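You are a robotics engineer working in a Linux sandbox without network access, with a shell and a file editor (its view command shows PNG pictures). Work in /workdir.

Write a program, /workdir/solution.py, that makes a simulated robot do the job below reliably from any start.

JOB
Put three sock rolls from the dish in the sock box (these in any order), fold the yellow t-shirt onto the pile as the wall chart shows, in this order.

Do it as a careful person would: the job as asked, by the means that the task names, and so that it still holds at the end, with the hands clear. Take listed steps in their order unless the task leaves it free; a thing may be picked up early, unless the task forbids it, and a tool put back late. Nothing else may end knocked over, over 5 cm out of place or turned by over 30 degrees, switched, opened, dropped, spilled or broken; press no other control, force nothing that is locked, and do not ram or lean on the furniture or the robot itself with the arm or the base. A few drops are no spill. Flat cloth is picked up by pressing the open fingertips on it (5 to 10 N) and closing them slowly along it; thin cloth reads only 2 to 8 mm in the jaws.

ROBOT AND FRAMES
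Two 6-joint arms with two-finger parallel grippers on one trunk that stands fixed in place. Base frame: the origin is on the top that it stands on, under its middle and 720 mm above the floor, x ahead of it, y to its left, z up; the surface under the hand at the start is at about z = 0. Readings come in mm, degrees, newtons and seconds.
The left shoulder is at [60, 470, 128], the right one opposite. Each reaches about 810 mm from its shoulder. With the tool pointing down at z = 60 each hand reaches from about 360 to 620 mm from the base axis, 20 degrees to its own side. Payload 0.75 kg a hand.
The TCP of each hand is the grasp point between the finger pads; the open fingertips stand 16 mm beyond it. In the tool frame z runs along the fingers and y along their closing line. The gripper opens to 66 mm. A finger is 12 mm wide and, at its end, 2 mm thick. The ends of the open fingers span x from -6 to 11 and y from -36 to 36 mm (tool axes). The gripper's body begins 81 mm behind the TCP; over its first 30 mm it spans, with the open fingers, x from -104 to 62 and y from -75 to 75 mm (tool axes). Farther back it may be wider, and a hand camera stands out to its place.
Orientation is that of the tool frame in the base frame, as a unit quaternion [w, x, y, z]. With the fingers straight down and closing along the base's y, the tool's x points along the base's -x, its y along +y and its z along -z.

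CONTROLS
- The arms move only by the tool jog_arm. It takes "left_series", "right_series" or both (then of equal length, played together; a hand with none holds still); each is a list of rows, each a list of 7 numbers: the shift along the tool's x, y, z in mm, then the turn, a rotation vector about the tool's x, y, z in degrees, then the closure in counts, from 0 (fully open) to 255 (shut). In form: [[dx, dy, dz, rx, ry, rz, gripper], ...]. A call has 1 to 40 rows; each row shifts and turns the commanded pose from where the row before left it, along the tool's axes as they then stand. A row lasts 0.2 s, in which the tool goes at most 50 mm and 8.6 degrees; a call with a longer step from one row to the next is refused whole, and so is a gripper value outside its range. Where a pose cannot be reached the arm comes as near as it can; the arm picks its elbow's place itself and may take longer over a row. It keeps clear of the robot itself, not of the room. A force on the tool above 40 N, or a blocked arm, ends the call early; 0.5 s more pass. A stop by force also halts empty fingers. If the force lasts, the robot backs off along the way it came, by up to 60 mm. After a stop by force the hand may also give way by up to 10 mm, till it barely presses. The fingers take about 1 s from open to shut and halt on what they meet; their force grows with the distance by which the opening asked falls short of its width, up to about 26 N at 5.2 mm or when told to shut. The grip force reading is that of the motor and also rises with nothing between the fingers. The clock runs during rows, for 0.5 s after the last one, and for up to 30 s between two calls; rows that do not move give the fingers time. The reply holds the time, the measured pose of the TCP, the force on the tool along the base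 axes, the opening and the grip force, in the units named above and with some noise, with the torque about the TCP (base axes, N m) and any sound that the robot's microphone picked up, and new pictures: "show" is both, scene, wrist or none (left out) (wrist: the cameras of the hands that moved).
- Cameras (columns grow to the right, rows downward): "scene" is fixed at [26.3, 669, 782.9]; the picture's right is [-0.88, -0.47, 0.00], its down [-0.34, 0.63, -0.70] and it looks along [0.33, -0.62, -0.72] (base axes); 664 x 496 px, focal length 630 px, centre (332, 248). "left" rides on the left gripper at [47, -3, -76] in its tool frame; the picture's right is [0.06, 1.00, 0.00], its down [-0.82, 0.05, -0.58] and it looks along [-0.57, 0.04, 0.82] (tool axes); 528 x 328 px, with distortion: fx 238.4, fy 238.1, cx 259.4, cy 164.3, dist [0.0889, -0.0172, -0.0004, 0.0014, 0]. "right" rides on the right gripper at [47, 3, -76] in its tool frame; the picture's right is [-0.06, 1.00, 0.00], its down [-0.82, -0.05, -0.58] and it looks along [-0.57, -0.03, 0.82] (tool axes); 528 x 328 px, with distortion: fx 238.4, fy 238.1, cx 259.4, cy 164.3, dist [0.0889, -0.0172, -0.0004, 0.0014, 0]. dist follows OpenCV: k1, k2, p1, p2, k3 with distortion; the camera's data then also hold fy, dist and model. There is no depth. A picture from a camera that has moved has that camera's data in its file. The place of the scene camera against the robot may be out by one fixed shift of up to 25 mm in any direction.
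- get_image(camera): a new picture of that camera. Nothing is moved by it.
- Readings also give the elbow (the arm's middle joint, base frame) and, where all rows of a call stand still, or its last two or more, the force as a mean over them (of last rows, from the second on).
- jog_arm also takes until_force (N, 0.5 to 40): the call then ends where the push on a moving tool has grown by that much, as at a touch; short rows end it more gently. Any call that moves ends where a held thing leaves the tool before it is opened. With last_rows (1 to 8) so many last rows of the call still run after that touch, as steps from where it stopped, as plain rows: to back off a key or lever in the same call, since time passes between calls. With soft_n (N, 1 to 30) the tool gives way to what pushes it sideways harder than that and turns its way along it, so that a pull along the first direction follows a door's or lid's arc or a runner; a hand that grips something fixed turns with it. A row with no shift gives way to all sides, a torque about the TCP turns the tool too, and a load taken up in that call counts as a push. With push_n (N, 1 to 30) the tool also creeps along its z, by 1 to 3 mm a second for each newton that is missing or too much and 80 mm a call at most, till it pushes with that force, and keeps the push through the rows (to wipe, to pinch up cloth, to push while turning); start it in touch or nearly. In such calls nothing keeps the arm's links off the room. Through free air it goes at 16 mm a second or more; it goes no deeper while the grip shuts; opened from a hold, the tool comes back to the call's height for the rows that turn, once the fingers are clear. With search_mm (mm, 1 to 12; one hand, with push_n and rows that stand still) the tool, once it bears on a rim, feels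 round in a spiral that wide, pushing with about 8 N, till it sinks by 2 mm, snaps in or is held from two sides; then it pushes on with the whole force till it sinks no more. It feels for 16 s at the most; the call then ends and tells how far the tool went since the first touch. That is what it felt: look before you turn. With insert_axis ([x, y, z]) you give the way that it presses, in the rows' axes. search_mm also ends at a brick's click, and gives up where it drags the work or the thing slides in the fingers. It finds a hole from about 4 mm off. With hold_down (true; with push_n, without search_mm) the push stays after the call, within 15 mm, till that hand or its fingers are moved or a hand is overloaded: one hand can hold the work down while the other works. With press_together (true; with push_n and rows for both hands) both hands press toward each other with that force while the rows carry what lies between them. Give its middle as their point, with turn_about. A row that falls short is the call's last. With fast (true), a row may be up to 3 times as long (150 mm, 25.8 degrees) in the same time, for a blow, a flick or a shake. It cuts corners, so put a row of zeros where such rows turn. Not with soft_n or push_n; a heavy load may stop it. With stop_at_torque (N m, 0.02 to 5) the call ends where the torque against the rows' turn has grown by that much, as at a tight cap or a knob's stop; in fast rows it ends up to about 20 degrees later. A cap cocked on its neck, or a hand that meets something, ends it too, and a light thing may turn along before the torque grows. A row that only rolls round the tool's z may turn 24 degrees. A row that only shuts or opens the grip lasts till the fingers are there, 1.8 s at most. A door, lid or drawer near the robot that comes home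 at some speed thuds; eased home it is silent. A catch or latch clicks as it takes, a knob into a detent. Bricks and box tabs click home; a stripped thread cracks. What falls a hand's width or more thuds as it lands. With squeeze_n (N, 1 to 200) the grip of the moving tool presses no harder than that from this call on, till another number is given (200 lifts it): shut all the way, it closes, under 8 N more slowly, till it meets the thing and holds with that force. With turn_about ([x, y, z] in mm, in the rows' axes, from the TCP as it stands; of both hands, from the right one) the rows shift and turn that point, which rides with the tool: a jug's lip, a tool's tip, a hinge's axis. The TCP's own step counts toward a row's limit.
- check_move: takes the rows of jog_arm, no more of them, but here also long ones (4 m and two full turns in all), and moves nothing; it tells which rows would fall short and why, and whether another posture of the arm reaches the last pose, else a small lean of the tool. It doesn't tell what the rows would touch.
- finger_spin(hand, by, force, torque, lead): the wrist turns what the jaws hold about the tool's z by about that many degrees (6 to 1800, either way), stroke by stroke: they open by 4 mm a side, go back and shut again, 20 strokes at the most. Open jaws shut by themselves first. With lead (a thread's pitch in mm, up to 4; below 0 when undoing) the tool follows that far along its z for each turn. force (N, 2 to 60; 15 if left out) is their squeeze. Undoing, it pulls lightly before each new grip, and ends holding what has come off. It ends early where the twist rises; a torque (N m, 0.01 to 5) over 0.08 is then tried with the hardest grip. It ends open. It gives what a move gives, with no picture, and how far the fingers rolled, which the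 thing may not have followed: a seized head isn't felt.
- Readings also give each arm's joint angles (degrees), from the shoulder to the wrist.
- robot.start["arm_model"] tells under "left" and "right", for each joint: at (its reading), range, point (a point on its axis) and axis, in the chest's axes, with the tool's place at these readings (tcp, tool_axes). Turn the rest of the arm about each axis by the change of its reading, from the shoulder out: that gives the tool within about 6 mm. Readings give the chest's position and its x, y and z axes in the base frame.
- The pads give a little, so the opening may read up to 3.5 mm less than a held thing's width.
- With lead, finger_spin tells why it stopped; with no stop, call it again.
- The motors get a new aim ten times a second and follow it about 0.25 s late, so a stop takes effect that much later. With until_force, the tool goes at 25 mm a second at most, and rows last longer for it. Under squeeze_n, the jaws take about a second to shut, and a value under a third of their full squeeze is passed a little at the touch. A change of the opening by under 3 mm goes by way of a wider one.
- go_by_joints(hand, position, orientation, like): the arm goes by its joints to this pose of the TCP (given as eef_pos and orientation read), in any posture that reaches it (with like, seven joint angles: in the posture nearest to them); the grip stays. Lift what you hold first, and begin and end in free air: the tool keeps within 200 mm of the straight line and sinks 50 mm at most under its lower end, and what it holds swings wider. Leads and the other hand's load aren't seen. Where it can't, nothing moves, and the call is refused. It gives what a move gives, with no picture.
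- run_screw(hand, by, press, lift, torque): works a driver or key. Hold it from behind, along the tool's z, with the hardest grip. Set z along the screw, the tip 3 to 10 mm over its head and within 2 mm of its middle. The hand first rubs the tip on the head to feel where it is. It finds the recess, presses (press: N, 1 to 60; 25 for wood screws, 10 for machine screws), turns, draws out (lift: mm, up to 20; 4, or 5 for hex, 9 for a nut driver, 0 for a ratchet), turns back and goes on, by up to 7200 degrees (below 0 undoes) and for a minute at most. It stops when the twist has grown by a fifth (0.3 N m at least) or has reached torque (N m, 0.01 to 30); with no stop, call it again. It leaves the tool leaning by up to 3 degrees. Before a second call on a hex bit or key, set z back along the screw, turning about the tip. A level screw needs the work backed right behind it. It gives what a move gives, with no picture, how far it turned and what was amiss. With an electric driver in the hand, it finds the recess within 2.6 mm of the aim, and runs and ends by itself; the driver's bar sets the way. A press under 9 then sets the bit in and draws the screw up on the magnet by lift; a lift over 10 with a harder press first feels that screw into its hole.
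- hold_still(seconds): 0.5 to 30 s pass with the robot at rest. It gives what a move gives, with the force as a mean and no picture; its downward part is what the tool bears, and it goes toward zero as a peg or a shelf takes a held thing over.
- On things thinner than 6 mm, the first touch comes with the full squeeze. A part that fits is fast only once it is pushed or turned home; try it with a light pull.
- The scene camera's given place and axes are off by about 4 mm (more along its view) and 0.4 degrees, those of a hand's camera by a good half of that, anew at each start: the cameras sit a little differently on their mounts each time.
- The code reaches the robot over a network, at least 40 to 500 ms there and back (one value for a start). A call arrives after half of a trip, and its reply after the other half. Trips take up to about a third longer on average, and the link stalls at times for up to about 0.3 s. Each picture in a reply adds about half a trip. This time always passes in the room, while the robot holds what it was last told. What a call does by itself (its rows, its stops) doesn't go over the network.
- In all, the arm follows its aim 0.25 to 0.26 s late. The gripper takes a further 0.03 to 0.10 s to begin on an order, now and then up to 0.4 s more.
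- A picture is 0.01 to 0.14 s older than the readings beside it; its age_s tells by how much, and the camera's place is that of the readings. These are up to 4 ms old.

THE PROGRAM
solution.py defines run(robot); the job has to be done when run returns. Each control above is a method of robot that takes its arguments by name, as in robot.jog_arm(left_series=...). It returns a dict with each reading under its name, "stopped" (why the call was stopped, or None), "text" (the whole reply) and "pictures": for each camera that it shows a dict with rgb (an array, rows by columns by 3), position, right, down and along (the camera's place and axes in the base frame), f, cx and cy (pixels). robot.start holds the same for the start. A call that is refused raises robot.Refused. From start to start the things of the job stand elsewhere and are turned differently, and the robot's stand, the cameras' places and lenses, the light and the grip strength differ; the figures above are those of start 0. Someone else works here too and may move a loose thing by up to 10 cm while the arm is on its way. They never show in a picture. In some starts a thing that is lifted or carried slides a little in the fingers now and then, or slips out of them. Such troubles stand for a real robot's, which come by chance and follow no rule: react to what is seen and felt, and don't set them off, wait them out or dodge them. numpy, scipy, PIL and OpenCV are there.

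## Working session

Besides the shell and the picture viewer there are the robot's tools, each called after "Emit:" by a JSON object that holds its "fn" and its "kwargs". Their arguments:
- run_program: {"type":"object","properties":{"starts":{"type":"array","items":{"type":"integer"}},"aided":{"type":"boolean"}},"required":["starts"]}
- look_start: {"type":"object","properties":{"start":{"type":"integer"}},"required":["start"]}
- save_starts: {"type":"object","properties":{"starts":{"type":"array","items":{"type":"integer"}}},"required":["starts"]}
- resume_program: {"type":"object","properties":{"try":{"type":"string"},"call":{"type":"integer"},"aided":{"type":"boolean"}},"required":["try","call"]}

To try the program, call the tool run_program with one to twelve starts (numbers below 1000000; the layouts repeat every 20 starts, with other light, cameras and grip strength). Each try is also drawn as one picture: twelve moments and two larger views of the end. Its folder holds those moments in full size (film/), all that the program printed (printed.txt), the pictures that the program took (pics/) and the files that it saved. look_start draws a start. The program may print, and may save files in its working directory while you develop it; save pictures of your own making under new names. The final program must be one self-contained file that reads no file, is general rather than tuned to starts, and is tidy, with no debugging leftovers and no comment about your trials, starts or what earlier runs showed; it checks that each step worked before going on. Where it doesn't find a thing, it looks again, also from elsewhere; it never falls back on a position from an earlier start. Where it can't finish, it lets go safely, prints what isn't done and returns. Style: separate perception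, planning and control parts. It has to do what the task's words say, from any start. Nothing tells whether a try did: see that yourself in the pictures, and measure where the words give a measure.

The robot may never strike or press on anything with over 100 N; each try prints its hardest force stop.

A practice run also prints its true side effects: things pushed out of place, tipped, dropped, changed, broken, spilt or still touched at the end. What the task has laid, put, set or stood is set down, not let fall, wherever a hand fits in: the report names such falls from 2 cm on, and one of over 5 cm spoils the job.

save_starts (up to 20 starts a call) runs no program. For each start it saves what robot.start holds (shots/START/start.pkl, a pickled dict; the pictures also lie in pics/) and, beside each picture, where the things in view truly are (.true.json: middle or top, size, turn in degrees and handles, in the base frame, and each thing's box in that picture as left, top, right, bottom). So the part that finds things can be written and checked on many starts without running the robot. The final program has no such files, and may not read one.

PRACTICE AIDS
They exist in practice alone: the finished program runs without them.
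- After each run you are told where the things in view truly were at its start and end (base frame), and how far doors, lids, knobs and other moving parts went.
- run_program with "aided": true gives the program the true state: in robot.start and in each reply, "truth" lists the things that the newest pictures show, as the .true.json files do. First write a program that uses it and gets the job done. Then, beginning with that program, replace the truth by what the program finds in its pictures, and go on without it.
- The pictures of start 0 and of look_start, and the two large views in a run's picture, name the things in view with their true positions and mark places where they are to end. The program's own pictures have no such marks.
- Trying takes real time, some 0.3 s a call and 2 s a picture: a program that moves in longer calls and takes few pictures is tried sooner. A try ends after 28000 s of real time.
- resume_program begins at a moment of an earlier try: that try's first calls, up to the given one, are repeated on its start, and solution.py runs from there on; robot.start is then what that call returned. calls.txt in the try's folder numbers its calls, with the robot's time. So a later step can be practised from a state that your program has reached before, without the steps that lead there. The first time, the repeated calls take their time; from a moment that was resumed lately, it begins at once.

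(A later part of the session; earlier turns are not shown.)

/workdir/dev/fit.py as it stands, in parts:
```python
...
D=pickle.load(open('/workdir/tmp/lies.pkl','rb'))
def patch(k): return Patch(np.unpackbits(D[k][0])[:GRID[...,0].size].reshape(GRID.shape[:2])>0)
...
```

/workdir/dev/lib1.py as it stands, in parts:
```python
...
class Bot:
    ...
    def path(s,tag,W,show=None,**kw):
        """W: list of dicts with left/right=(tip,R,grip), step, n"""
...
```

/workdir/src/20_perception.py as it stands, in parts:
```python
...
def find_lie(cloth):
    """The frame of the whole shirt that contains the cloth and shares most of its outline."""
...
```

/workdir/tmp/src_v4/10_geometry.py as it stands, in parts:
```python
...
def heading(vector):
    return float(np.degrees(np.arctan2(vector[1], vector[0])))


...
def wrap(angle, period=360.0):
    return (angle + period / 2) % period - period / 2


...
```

View /workdir/tmp/m.png

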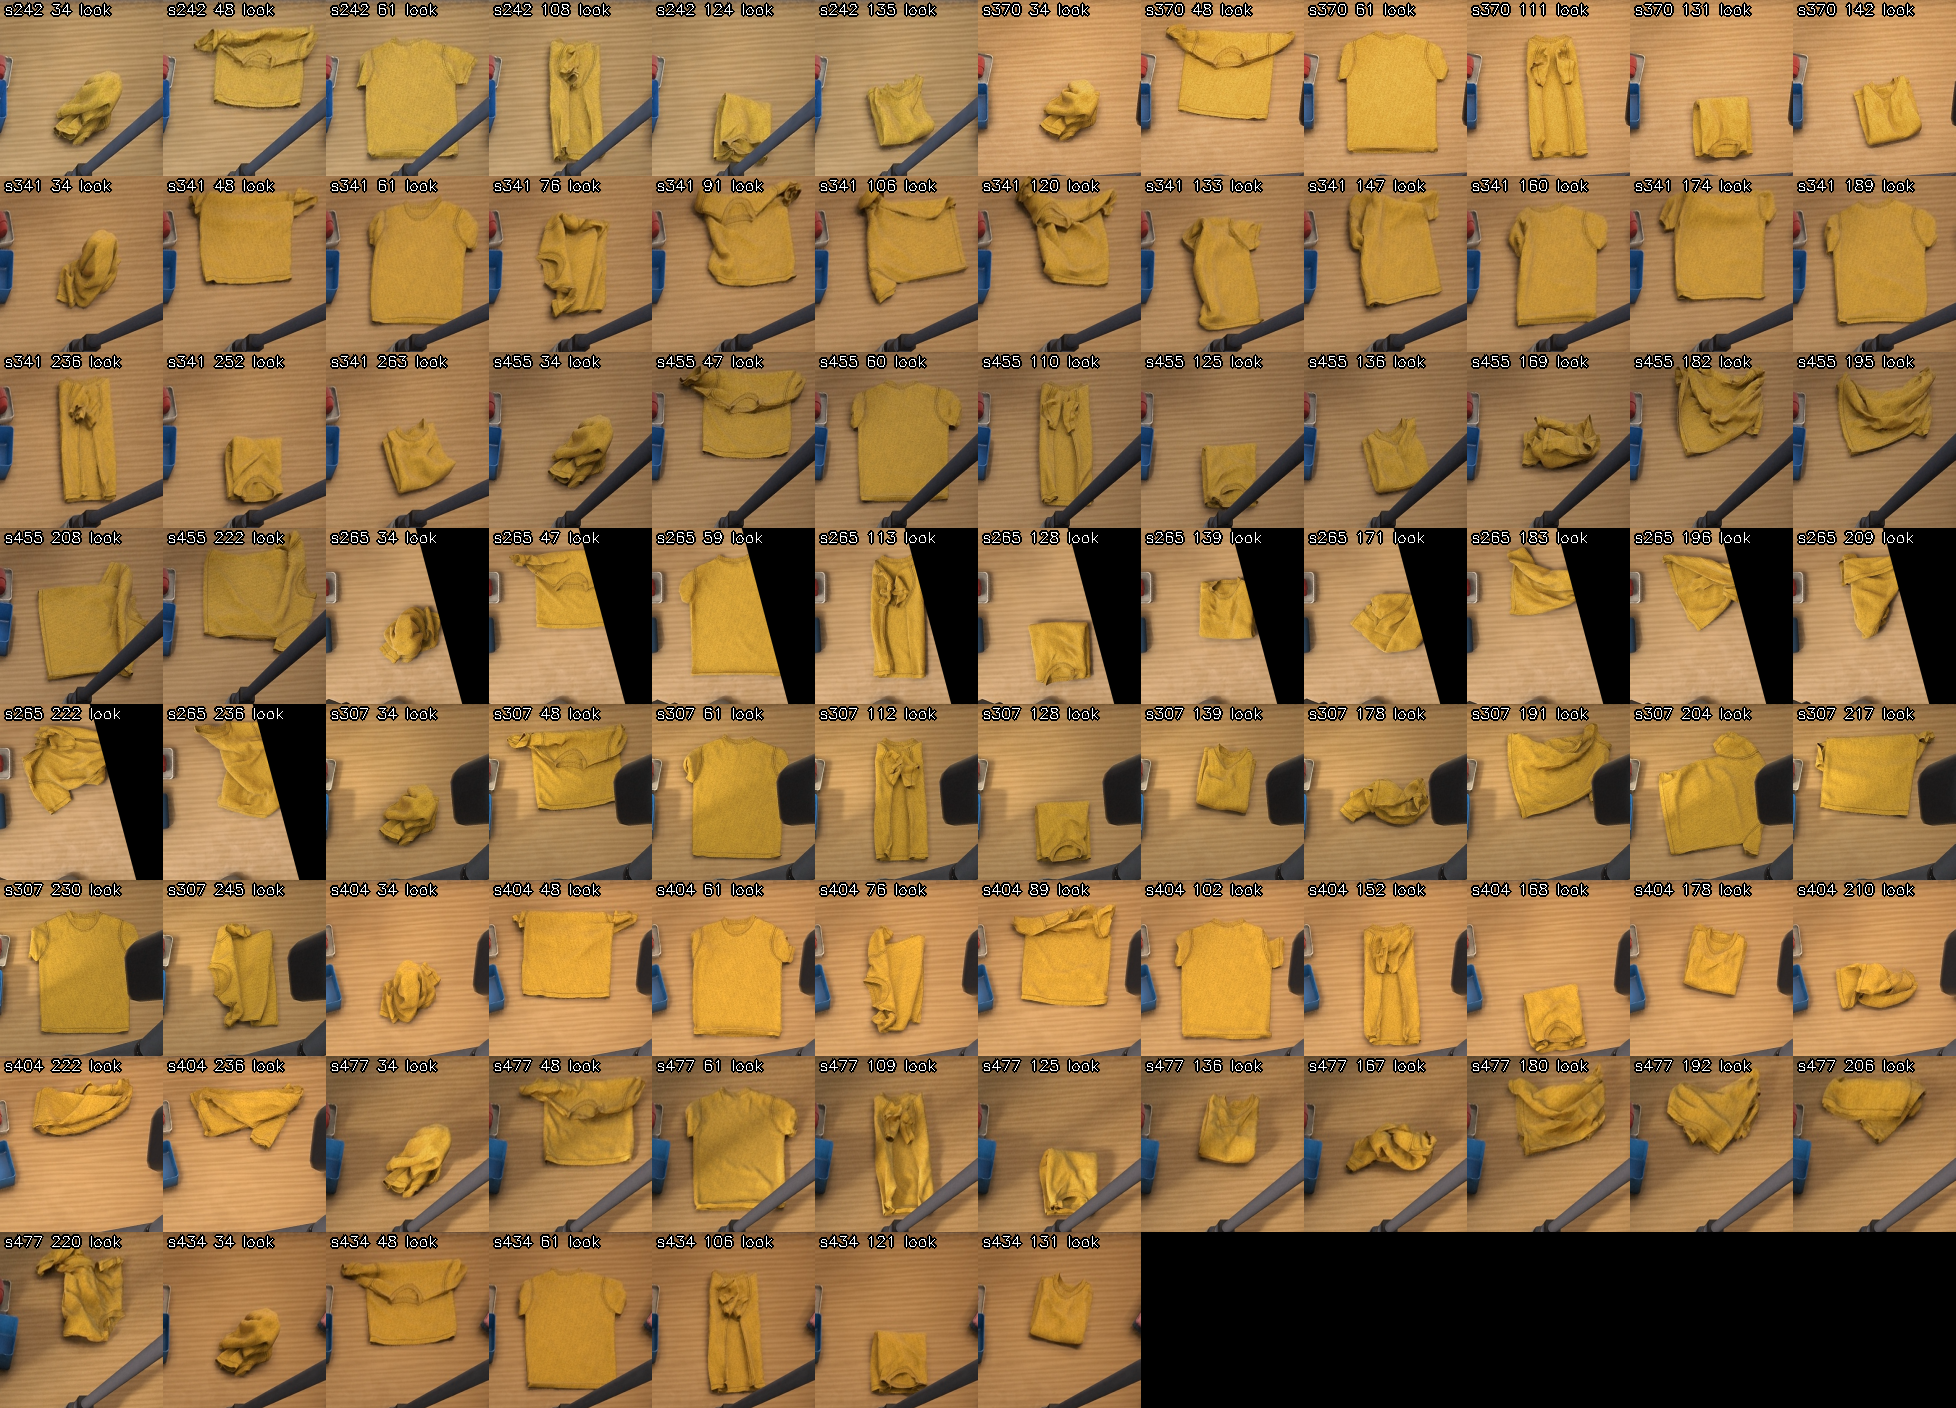

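```bash
cd /workdir && for s in 341 404 383 280; do echo == $s; awk '$1>=62 && $1<=88 || /^pinch/' runs/020_start$s/log.txt | grep -vE "img|snap" | sed -n '5,30p' | grep -E "turn_over|take_tips.take|hang_and|^pinch" | cut -c1-170 | head -12; done; cat dev/fit.py dev/mkset.py; python3 dev/show.py '020_start341,020_start404,020_start383,020_start280' 4 0.85 'top:snap look:2:4' 'left:take_tips.take img:2:3' 'right:take_tips.take img:2:3'
```

```text
== 341
pinch left moved [-0.  0.  0.] [475.3  72.1   0. ] [-43.8  20.    0. ]
pinch right moved [-0. -0.  0.] [ 454.4 -237.5    0. ] [30.5 20.   0. ]
70 take_tips.take r1 t116.9 real489  | l [462  60  11] e[-2 -1 -3] F[ 0 -1 -4] w3.6 | r [ 460 -249   14] e[-3  3  0] F[ 2  2 -3] w4.0
71 spread.turn_over r28 t123.2 real559  | l [187 -23  15] e[6 1 1] F[ 2 -4  4] w3.6 | r [485   1   9] e[-4 -2 -5] F[-10 -10   0] w3.8
72 turn_over.let_go r7 t125.2 real586  | l [185 -19  77] e[ 3  4 -7] F[ 0 -1 -5] w22.4 | r [487   4  80] e[-2  1 -4] F[-1 -2 -4] w21.9
73 turn_over.look r32 t132.2 real596  | l [205 224 617] e[-1 -2 -3] F[ 0 -2 -4] w65.9 | r [ 203 -225  620] e[-4  0  0] F[-1  1 -7] w64.4
pinch left moved [0.5 1.5 0. ] [483.9  14.9   0. ] [-47.  20.   0.]
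pinch right moved [-5.3  8.1  0. ] [174.   18.3   0. ] [76.9 20.   0. ]
84 take_tips.take r2 t148.7 real697  | l [472   4  13] e[ 0  0 -1] F[ 1 -1 -5] w4.4 | r [191  15  15] e[1 0 1] F[ 0  0 -5] w6.1
85 turn_over.hang_and_lay r40 t157.5 real874  | l [478  84  52] e[-4 -5  2] F[-6  1 -1] w4.4 | r [ 479 -221   56] e[-3  7  6] F[-7  1  1] w4.9
86 turn_over.hang_and_lay r2 t158.4 real897  | l [548  83  18] e[-4 -5  4] F[-9  2  0] w4.4 | r [ 548 -221   20] e[-4  7  6] F[-9  1  0] w4.9
87 hang_and_lay.let_go r7 t160.7 real924  | l [574  87  86] e[ 0 -1  2] F[11 -8  0] w21.9 | r [ 576 -227   87] e[2 1 3] F[-2  0 -3] w21.9
== 404
pinch left moved [ 0. -0.  0.] [482.9  77.    0. ] [-42.9  20.    0. ]
pinch right moved [0. 0. 0.] [ 438.  -244.8    0. ] [30.8 20.   0. ]
70 take_tips.take r1 t121.3 real505  | l [472  67  11] e[ 0  2 -3] F[ 0  1 -4] w5.0 | r [ 445 -257   14] e[-1  2  0] F[-1  0 -4] w4.1
71 spread.turn_over r29 t127.9 real579  | l [176 -25  14] e[ 3 -1  0] F[ 1 -5  4] w4.8 | r [494   2  11] e[-3 -2 -3] F[ -9 -10   0] w4.1
72 turn_over.let_go r7 t130.0 real609  | l [171 -16  77] e[-2  8 -7] F[ 0  1 -4] w21.6 | r [495   3  82] e[-2 -1 -2] F[-1 -2 -4] w22.3
73 turn_over.look r32 t137.1 real619  | l [207 222 621] e[ 0 -4  1] F[ 0 -2 -5] w64.3 | r [ 203 -226  620] e[-4  0 -1] F[ 0  1 -7] w66.0
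pinch left moved [-0.  0.  0.] [504.   -7.4   0. ] [-47.1  20.    0. ]
pinch right moved [0.  0.1 0. ] [178.  -21.2   0. ] [75.3 20.   0. ]
83 take_tips.take r2 t153.0 real715  | l [493 -16  15] e[0 3 1] F[ 0  2 -4] w4.8 | r [194 -27  16] e[ 0 -2  2] F[ 0 -2 -4] w6.5
84 turn_over.hang_and_lay r40 t161.9 real877  | l [548  93  18] e[-4 -1  4] F[-11   4  -1] w4.8 | r [ 551 -222   22] e[-1  3  8] F[-9 -1  0] w6.5
85 hang_and_lay.let_go r7 t164.0 real912  | l [575  95  86] e[1 1 2] F[ 0  1 -4] w21.8 | r [ 574 -226   91] e[ 0 -2  7] F[-1 -1 -3] w21.6
pinch left moved [-0.2  5.6  0. ] [269.8  67.3   0. ] [-93.7  15.    0. ]
== 383
pinch left moved [ 0. -0.  0.] [471.5  87.3   0. ] [-42.9  20.    0. ]
pinch right moved [0. 0. 0.] [ 468.  -227.8    0. ] [30.7 20.   0. ]
70 take_tips.take r1 t137.8 real506  | l [458  73  13] e[-3 -2 -1] F[ 0  0 -4] w4.4 | r [ 473 -240   11] e[-3  2 -3] F[-1  1 -4] w4.4
71 spread.turn_over r28 t144.3 real589  | l [185 -26  20] e[ 6 -2  6] F[ 3 -4  3] w4.4 | r [487   1  11] e[-4 -3 -3] F[-11 -10   1] w4.4
72 turn_over.let_go r7 t146.6 real611  | l [182 -22  82] e[ 3  2 -2] F[ 0  0 -4] w21.6 | r [490   4  78] e[-1  0 -6] F[-1 -1 -3] w21.6
73 turn_over.look r32 t153.9 real621  | l [209 222 622] e[ 2 -3  2] F[-1 -1 -6] w65.6 | r [ 206 -224  617] e[-1  1 -3] F[ 1  2 -4] w65.6
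pinch left moved [ 0. -0.  0.] [490.3 -36.6   0. ] [-49.7  23.    0. ]
pinch right moved [ 0.  10.1  0. ] [167.9   3.8   0. ] [77.2 20.   0. ]
82 take_tips.take r1 t170.1 real723  | l [478 -46  15] e[0 1 1] F[-2  2 -3] w4.0 | r [182   1  15] e[-2  1  1] F[ 0 -1 -4] w6.4
83 turn_over.hang_and_lay r40 t179.1 real873  | l [513  91  34] e[-4 -3  2] F[-8  4  0] w3.6 | r [ 513 -219   39] e[-4  5  7] F[-8 -2  0] w6.4
84 turn_over.hang_and_lay r1 t180.2 real898  | l [547  91  17] e[-5 -3  3] F[-10   4   1] w3.6 | r [ 548 -218   21] e[-4  6  7] F[-9 -1  0] w6.4
85 hang_and_lay.let_go r7 t182.4 real931  | l [574  93  83] e[ 0 -1 -1] F[-2  0 -4] w22.0 | r [ 573 -223   89] e[-1  1  5] F[-2  0 -4] w21.6
== 280
pinch left moved [10.  -1.8  0. ] [461.5  97.3   0. ] [-42.9  20.    0. ]
pinch right moved [0. 0. 0.] [ 455.6 -215.9    0. ] [32.7 20.   0. ]
69 take_tips.take r1 t124.8 real520  | l [452  86  11] e[ 1  0 -3] F[ 0  0 -4] w4.3 | r [ 463 -229   11] e[-2  1 -3] F[-1  1 -4] w4.3
70 spread.turn_over r28 t131.2 real598  | l [184 -24  19] e[6 0 5] F[ 0 -2  3] w4.6 | r [487   3  13] e[-4 -1 -1] F[-9 -9  0] w4.3
71 turn_over.let_go r7 t133.3 real620  | l [182 -23  79] e[ 4  0 -5] F[ 0  0 -4] w22.0 | r [487   4  79] e[-4  0 -5] F[-1  0 -4] w22.3
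72 turn_over.look r32 t140.4 real629  | l [204 221 620] e[-2 -5  0] F[-1  0 -6] w64.1 | r [ 201 -226  618] e[-6  0 -2] F[ 0  0 -7] w66.1
pinch left moved [ 4.9 -7.1  0. ] [494.7  -4.    0. ] [-47.5  20.    0. ]
pinch right moved [-2.6  8.2  0. ] [176.1   0.8   0. ] [76.2 20.   0. ]
81 take_tips.take r1 t155.7 real765  | l [482 -15  17] e[-1  0  3] F[ 8 -8 -2] w4.3 | r [191  -4  10] e[-1 -1 -4] F[ 0  2 -2] w4.3
82 turn_over.hang_and_lay r40 t164.6 real928  | l [514 100  37] e[-3 -3  5] F[-8  3  0] w4.3 | r [ 514 -217   33] e[-3  6  1] F[-7  0 -1] w4.3
83 turn_over.hang_and_lay r1 t165.4 real943  | l [550  99  18] e[-2 -4  4] F[-9  3  0] w4.3 | r [ 550 -217   16] e[-2  6  2] F[-8 -1  0] w4.3
84 hang_and_lay.let_go r7 t167.6 real966  | l [573 105  84] e[-1  2  0] F[ 0  0 -4] w22.3 | r [ 573 -224   83] e[-1 -1 -1] F[-1  0 -4] w22.3
import sys; sys.path.insert(0,'/workdir/dev')
from util import *; from mont import mont
import solution as S
from solution import *
S.log=lambda *a:0
D=pickle.load(open('/workdir/tmp/lies.pkl','rb'))
def patch(k): return Patch(np.unpackbits(D[k][0])[:GRID[...,0].size].reshape(GRID.shape[:2])>0)
SHIRT=[(0,0),(0,156),(245,156),(245,182),(325,232),(392,133),(428,55),(415,0)]
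half=np.array(SHIRT,np.float32); poly=np.r_[half,half[::-1]*[1,-1]].astype(np.float32)
A=np.arange(-400,800,4.); B=np.arange(-600,600,4.)
SD=np.array([[cv2.pointPolygonTest(poly,(a,b),True) for b in B] for a in A])
def lie(cloth,sig=8,pen=1.5):
    T=np.exp(-SD**2/2/sig**2)-pen*np.clip((-SD-8)/30,0,1)
    pts=cloth.outline[::6]; best=(-9,None); sh=np.stack(np.meshgrid(np.arange(110,350,8),np.arange(-96,97,8)),-1).reshape(-1,2)
    for yaw in range(0,360,6):
        F=Frame(cloth.centre,yaw); a,c=F.local(pts)
        sc=T[np.clip((a+sh[:,:1]+402)/4,0,299).astype(int),np.clip((c+sh[:,1:]+602)/4,0,299).astype(int)].mean(1)
        if sc.max()>best[0]: best=(sc.max(),Frame(F.point(*-sh[sc.argmax()]),yaw))
    return best
def px(p): return (int((250-p[1])/4),int((680-p[0])/4))
def draw(k,c,F=None,marks=()):
    im=np.zeros((160,160,3),np.uint8); cv2.fillPoly(im,[np.array([px(p) for p in c.outline])],(60,150,170))
    if F: cv2.polylines(im,[np.array([px(p) for p in F.place(poly)])],True,(255,255,255))
    for p,col in zip(D[k][1],[(0,0,255)]*2+[(255,80,0)]*2+[(0,255,0)]): cv2.circle(im,px(p),3,col,-1)
    for p in marks: cv2.circle(im,px(p),7,(255,0,255),2)
    return im
if __name__=='__main__':
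    ims=[];lab=[]
    for k in D:
        c=patch(k)
        if k[0]<'019' or c.area<55000: continue
        h=find_hem(c)
        if h and abs(wrap(h.yaw,180))<40: continue
        sc,F=lie(c); ims.append(draw(k,c,F)); lab.append(f'{k[0][4:]} {k[1]} {sc:.2f}')
    print(len(ims)); mont(ims[:80],'tmp/m.png',10,1,lab); mont(ims[80:170],'tmp/m2.png',10,1,lab[80:])
import sys; sys.path.insert(0,'/workdir/dev')
from util import *
import solution as S, os
S.log=lambda *a:0
out=pickle.load(open('/workdir/tmp/lies.pkl','rb')) if os.path.exists('/workdir/tmp/lies.pkl') else {}
for d in runs(sys.argv[1]):
    try:
        for n,V,T,tag in looks(S,d):
            c=S.find_cloth(V)
            if c and T: out[(name(d),n)]=(np.packbits(c.mask),np.array(T['own_corners']+[T['neck']]),T)
    except Exception as e: print(d,repr(e))
pickle.dump(out,open('/workdir/tmp/lies.pkl','wb')); print(len(out))
16
```

View /workdir/tmp/m.png

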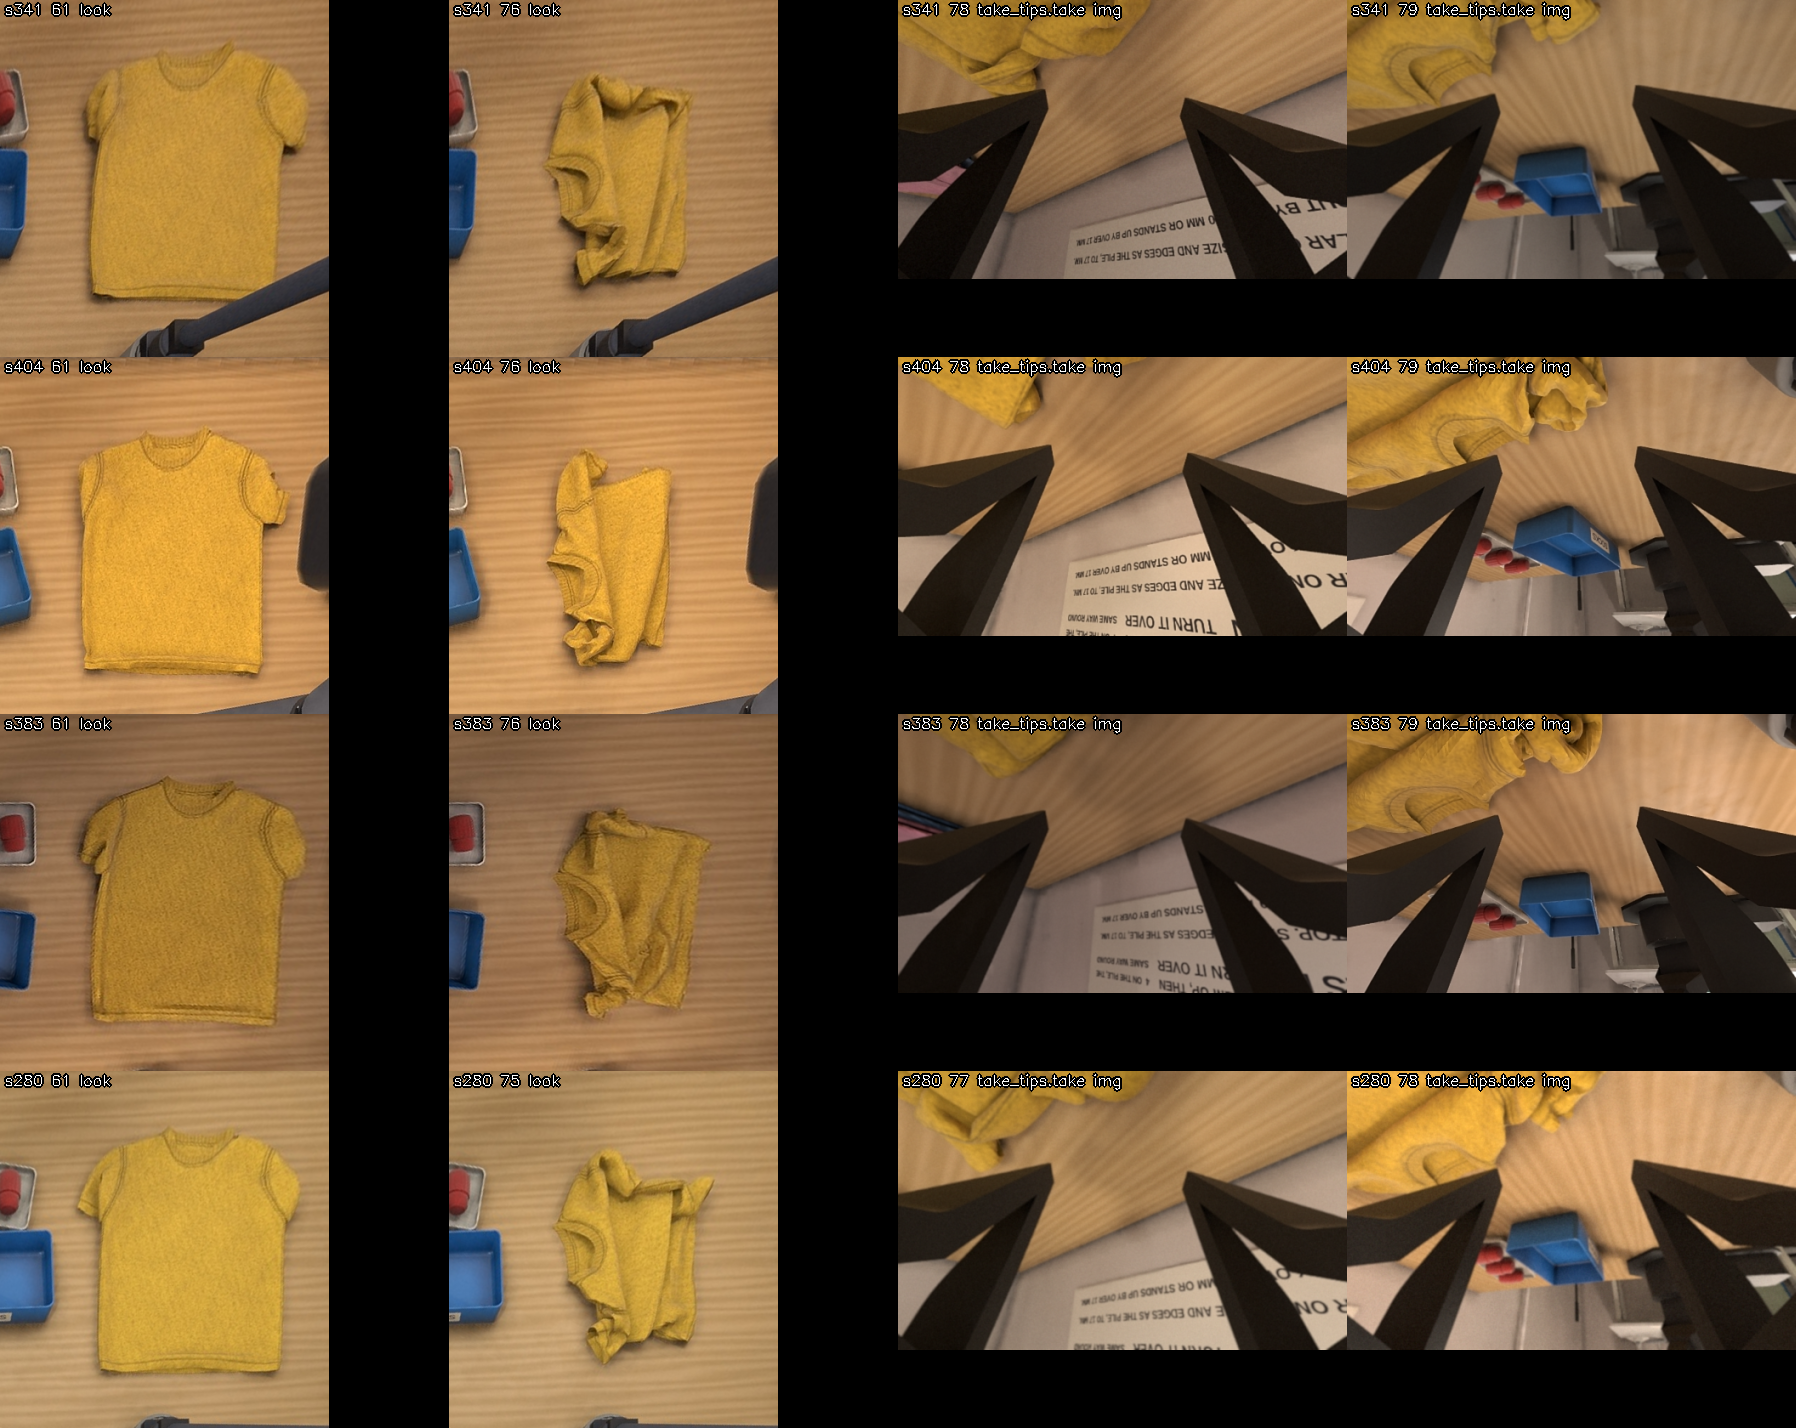

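```bash
cd /workdir && python3 dev/mkset.py '020*' && cat > tmp/t.py <<'E'
import sys; sys.path.insert(0,'/workdir/dev')
from fit import *
R=[]
for k in D:
    c=patch(k)
    if c.area<55000: continue
    T=D[k][1]; yaw=heading(T[2:4].mean(0)-T[:2].mean(0)); F=find_lie(c); R.append((c.area,abs(wrap(F.yaw-yaw))))
    if c.area>100000 and R[-1][1]>40: print(k,c.area,round(yaw),F.yaw)
R=np.array(R)
for a in range(55000,140000,10000):
    m=(R[:,0]>=a)&(R[:,0]<a+10000); print(a,m.sum(),(R[m,1]<40).mean().round(2))
E
python3 tmp/t.py; cat dev/fake.py
```

```text
587
('019s103', 166) 109176.0 100 -96.0
('019s103', 245) 107252.0 -14 -180.0
('019s106', 367) 106848.0 -6 -174.0
('019s107', 258) 101300.0 -101 174.0
('019s96', 304) 108936.0 106 -102.0
('019s99', 217) 105648.0 -9 126.0
55000 15 0.67
65000 49 0.65
75000 41 0.76
85000 48 0.96
95000 61 0.95
105000 37 0.86
115000 48 1.0
125000 92 1.0
135000 34 1.0
"""kinematic smoke test"""
import sys,time; sys.path.insert(0,'/workdir/dev')
from util import *
import solution as S
st=pickle.load(open('/workdir/shots/2/start.pkl','rb'))
class Fake:
    Refused=KeyError
    def __init__(s):
        s.start=dict(st); s.p={h:np.array(st[h+'_eef_pos']) for h in('left','right')}; s.R={h:q2R(st[h+'_orientation']) for h in s.p}; s.w={h:66 for h in s.p}; s.t=0; s.truth={'small yellow t-shirt':{'centre':[0,-70,0]}}; s.q={}
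    def jog_arm(s,**k):
        tr={h:[(s.p[h],s.R[h])] for h in s.p}
        for h in s.p:
            rows=k.get(h+'_series',[]); assert len(rows)<=40; A=S.Arm(1 if h=='left' else -1)
            for r in rows:
                assert np.linalg.norm(r[:3])<=50 and np.linalg.norm(r[3:6])<=8.6 and 0<=r[6]<=255
                s.p[h]=s.p[h]+s.R[h]@r[:3]; s.R[h]=s.R[h]@S.turn(*r[3:6]); s.w[h]=max(66*(1-r[6]/255),36 if s.p[h][1]>225 and h=='left' and W['socks']<3 and not W['began'] else 7)
                q=A.inverse(S.Pose(s.p[h]+s.R[h]@S.TIP,s.R[h]))
                if max(abs(q[5]),abs(q[3]))>172 or q[4]>125 or q[4]<8 or q[1]>69 or (h in s.q and np.abs(q-s.q[h]).max()>35):
                    f=sys._getframe(3); print('  JOINT',h,q.round(),s.q[h].round(),f.f_code.co_name,f.f_back.f_code.co_name,f.f_back.f_back.f_code.co_name)
                s.q[h]=q; tr[h].append((s.p[h],s.R[h]))
        B=np.array([[0,0,10,8],[0,0,-40,30],[0,55,-96,22],[0,-55,-96,22],[-82,0,-100,25],[55,0,-85,30],[0,0,-130,40],[0,0,-200,40]],float); worst=999
        for i in range(max(map(len,tr.values()))):
            C=[]
            for h in tr:
                p,R=tr[h][min(i,len(tr[h])-1)]; A=S.Arm(1 if h=='left' else -1); q=A.inverse(S.Pose(p+R@S.TIP,R)); e=A.shoulder+A.UPPER*(S.turn(z=q[0])@S.turn(y=q[1]+A.SLANT))[:,2]
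                c=p+B[:,:3]@R.T; C.append(np.r_[c,np.linspace(c[-1],e,7)[1:]])
            rad=np.r_[B[:,3],[35]*6]; worst=min(worst,(np.linalg.norm(C[0][:,None]-C[1],axis=2)-rad-rad[:,None]).min(),*[(np.hypot(*c.T[:2])-rad-40).min()+.1 for c in C],*[(690-c[:,0]-rad).min() for c in C],(C[1][:,1]-rad+645).min())
        if worst<12: f=sys._getframe(3); print('  NEAR',round(worst),f.f_code.co_name,f.f_back.f_code.co_name,f.f_back.f_back.f_code.co_name,*s.p.values())
        s.t+=.8+.2*len(k.get('left_series') or k['right_series']); r={'stopped':None,'text':''}
        for h in s.p: r.update({h+'_eef_pos':s.p[h].tolist(),h+'_orientation':np.roll(Rot.from_matrix(s.R[h]).as_quat(),1).tolist(),h+'_width':s.w[h],h+'_wrist_force':[0,0,12]})
        return r
    def get_image(s,camera):
        h=camera; p=dict(st['pictures'][h]); M=s.R[h]@q2R(st[h+'_orientation']).T
        p['position']=s.p[h]+M@(p['position']-st[h+'_eef_pos'])
        for k in('right','down','along'): p[k]=M@p[k]
        return {'pictures':{h:p}}
W={}
def poly(F,pts):
    pts=pts+[(a,-b) for a,b in pts[::-1]]; m=np.zeros(S.GRID.shape[:2],np.uint8)
    cv2.fillPoly(m,[np.array([((F.point(*p)-S.GRID[0,0])/S.CELL)[1::-1] for p in pts]).round().astype(np.int32)],1); return m
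def rect(x,y,yaw,l,w): return poly(S.Frame((x,y),yaw),[(-l/2,w/2),(l/2,w/2)])
FLAT=[(0,156),(258,156),(240,175),(300,225),(392,133),(428,55),(415,1)]
def colour_at(view,colour,points):
    if colour[0] in "bn": m=rect(280,320,90,220,130)
    if colour=='pink': m=poly(S.Frame(W['pile'][:2],W['pile'][2]),[(-114,94),(100,94),(114,55),(100,1)])
    if colour=='red': m=sum(rect(280,320+56*(i-1),0,64,40) if i<W['socks'] else rect(450,250+72*i,0,64,40) for i in range(3))
    if colour=='yellow':
        F=W['F']; m={'heap':lambda:rect(280,-60,60,190,150),'ss':lambda:poly(S.Frame((280,-40),0),[(0,156),(200,165),(240,220),(260,220)]),'flat':lambda:poly(F,FLAT),
            'cross':lambda:poly(S.Frame((335,-200),95),[(0,150),(140,150),(170,205),(210,205)]),'strip':lambda:poly(F,[(0,92),(410,92),(428,55),(415,1)]),'packet':lambda:poly(F,[(-15,92),(207,92)]),'ready':lambda:rect(*W['goal'],220,186),'piled':lambda:rect(*W['pile'],220,186)}[W['s']]()
    i=np.clip(((points-S.GRID[0,0])[...,:2]/S.CELL).round().astype(int),0,np.subtract(m.shape,1)); return (m[i[...,0],i[...,1]]>0).astype(np.int8)*2-1
if __name__=='__main__':
    S.colour_at=colour_at; S.calibrate=lambda *a:5000; S.snap=lambda *a:0; S.log=print if len(sys.argv)>1 else lambda *a:a[0]=='TROUBLE' and print(*a)
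    S.hangs_under=lambda *a:False; S.find_heights=lambda *a:np.full(9,25.); S.find_neckline=lambda *a:(3,0)
    def after(c,n,f,first=False):
        o=getattr(c,n)
        def g(s,*a,**k):
            if first: f(*a)
            r=o(s,*a,**k)
            if not first: f(*a)
            return r
        setattr(c,n,g)
    after(S.SockJob,'put',lambda:W.update(socks=W['socks']+1)); after(S.Spreader,'spread',lambda:W.update(began=1),1)
    after(S.Spreader,'hang_and_lay',lambda way,*a:W.update(s='flat' if way<0 else 'ss')); after(S.Spreader,'turn_over',lambda *a:W.update(s='cross',up=0),1)
    after(S.ShirtJob,'fold_in',lambda h,sh,pl,*a:W.update(s='strip' if h.side>0 and pl is S.flank_pinch else 'flat')); after(S.Rig,'withdraw',lambda *a:W.update(s={'strip':'packet','ready':'piled'}.get(W['s'],W['s'])))
    after(S.ShirtJob,'slide',lambda f,g:W.update(s='ready',goal=(*g.origin[:2],g.yaw)),1); after(S.Spreader,'lay_alone',lambda *a:W.update(s='heap'))
    S.Spreader.is_face_up=lambda *a:W['up']
    for k in range(4):
         S.START=-20*k-20; W.update(s='heap',began=0,up=k%2,socks=0,F=S.Frame((138,[-20,-50,-80,-65][k]),0),pile=[(282,-434,-3),(440,-450,-31),(400,-445,20),(301,-461,14)][k]); t=time.time(); f=Fake(); S._run(f); print(k,W['s'],'sim',f.t,'cpu',time.time()-t)
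```

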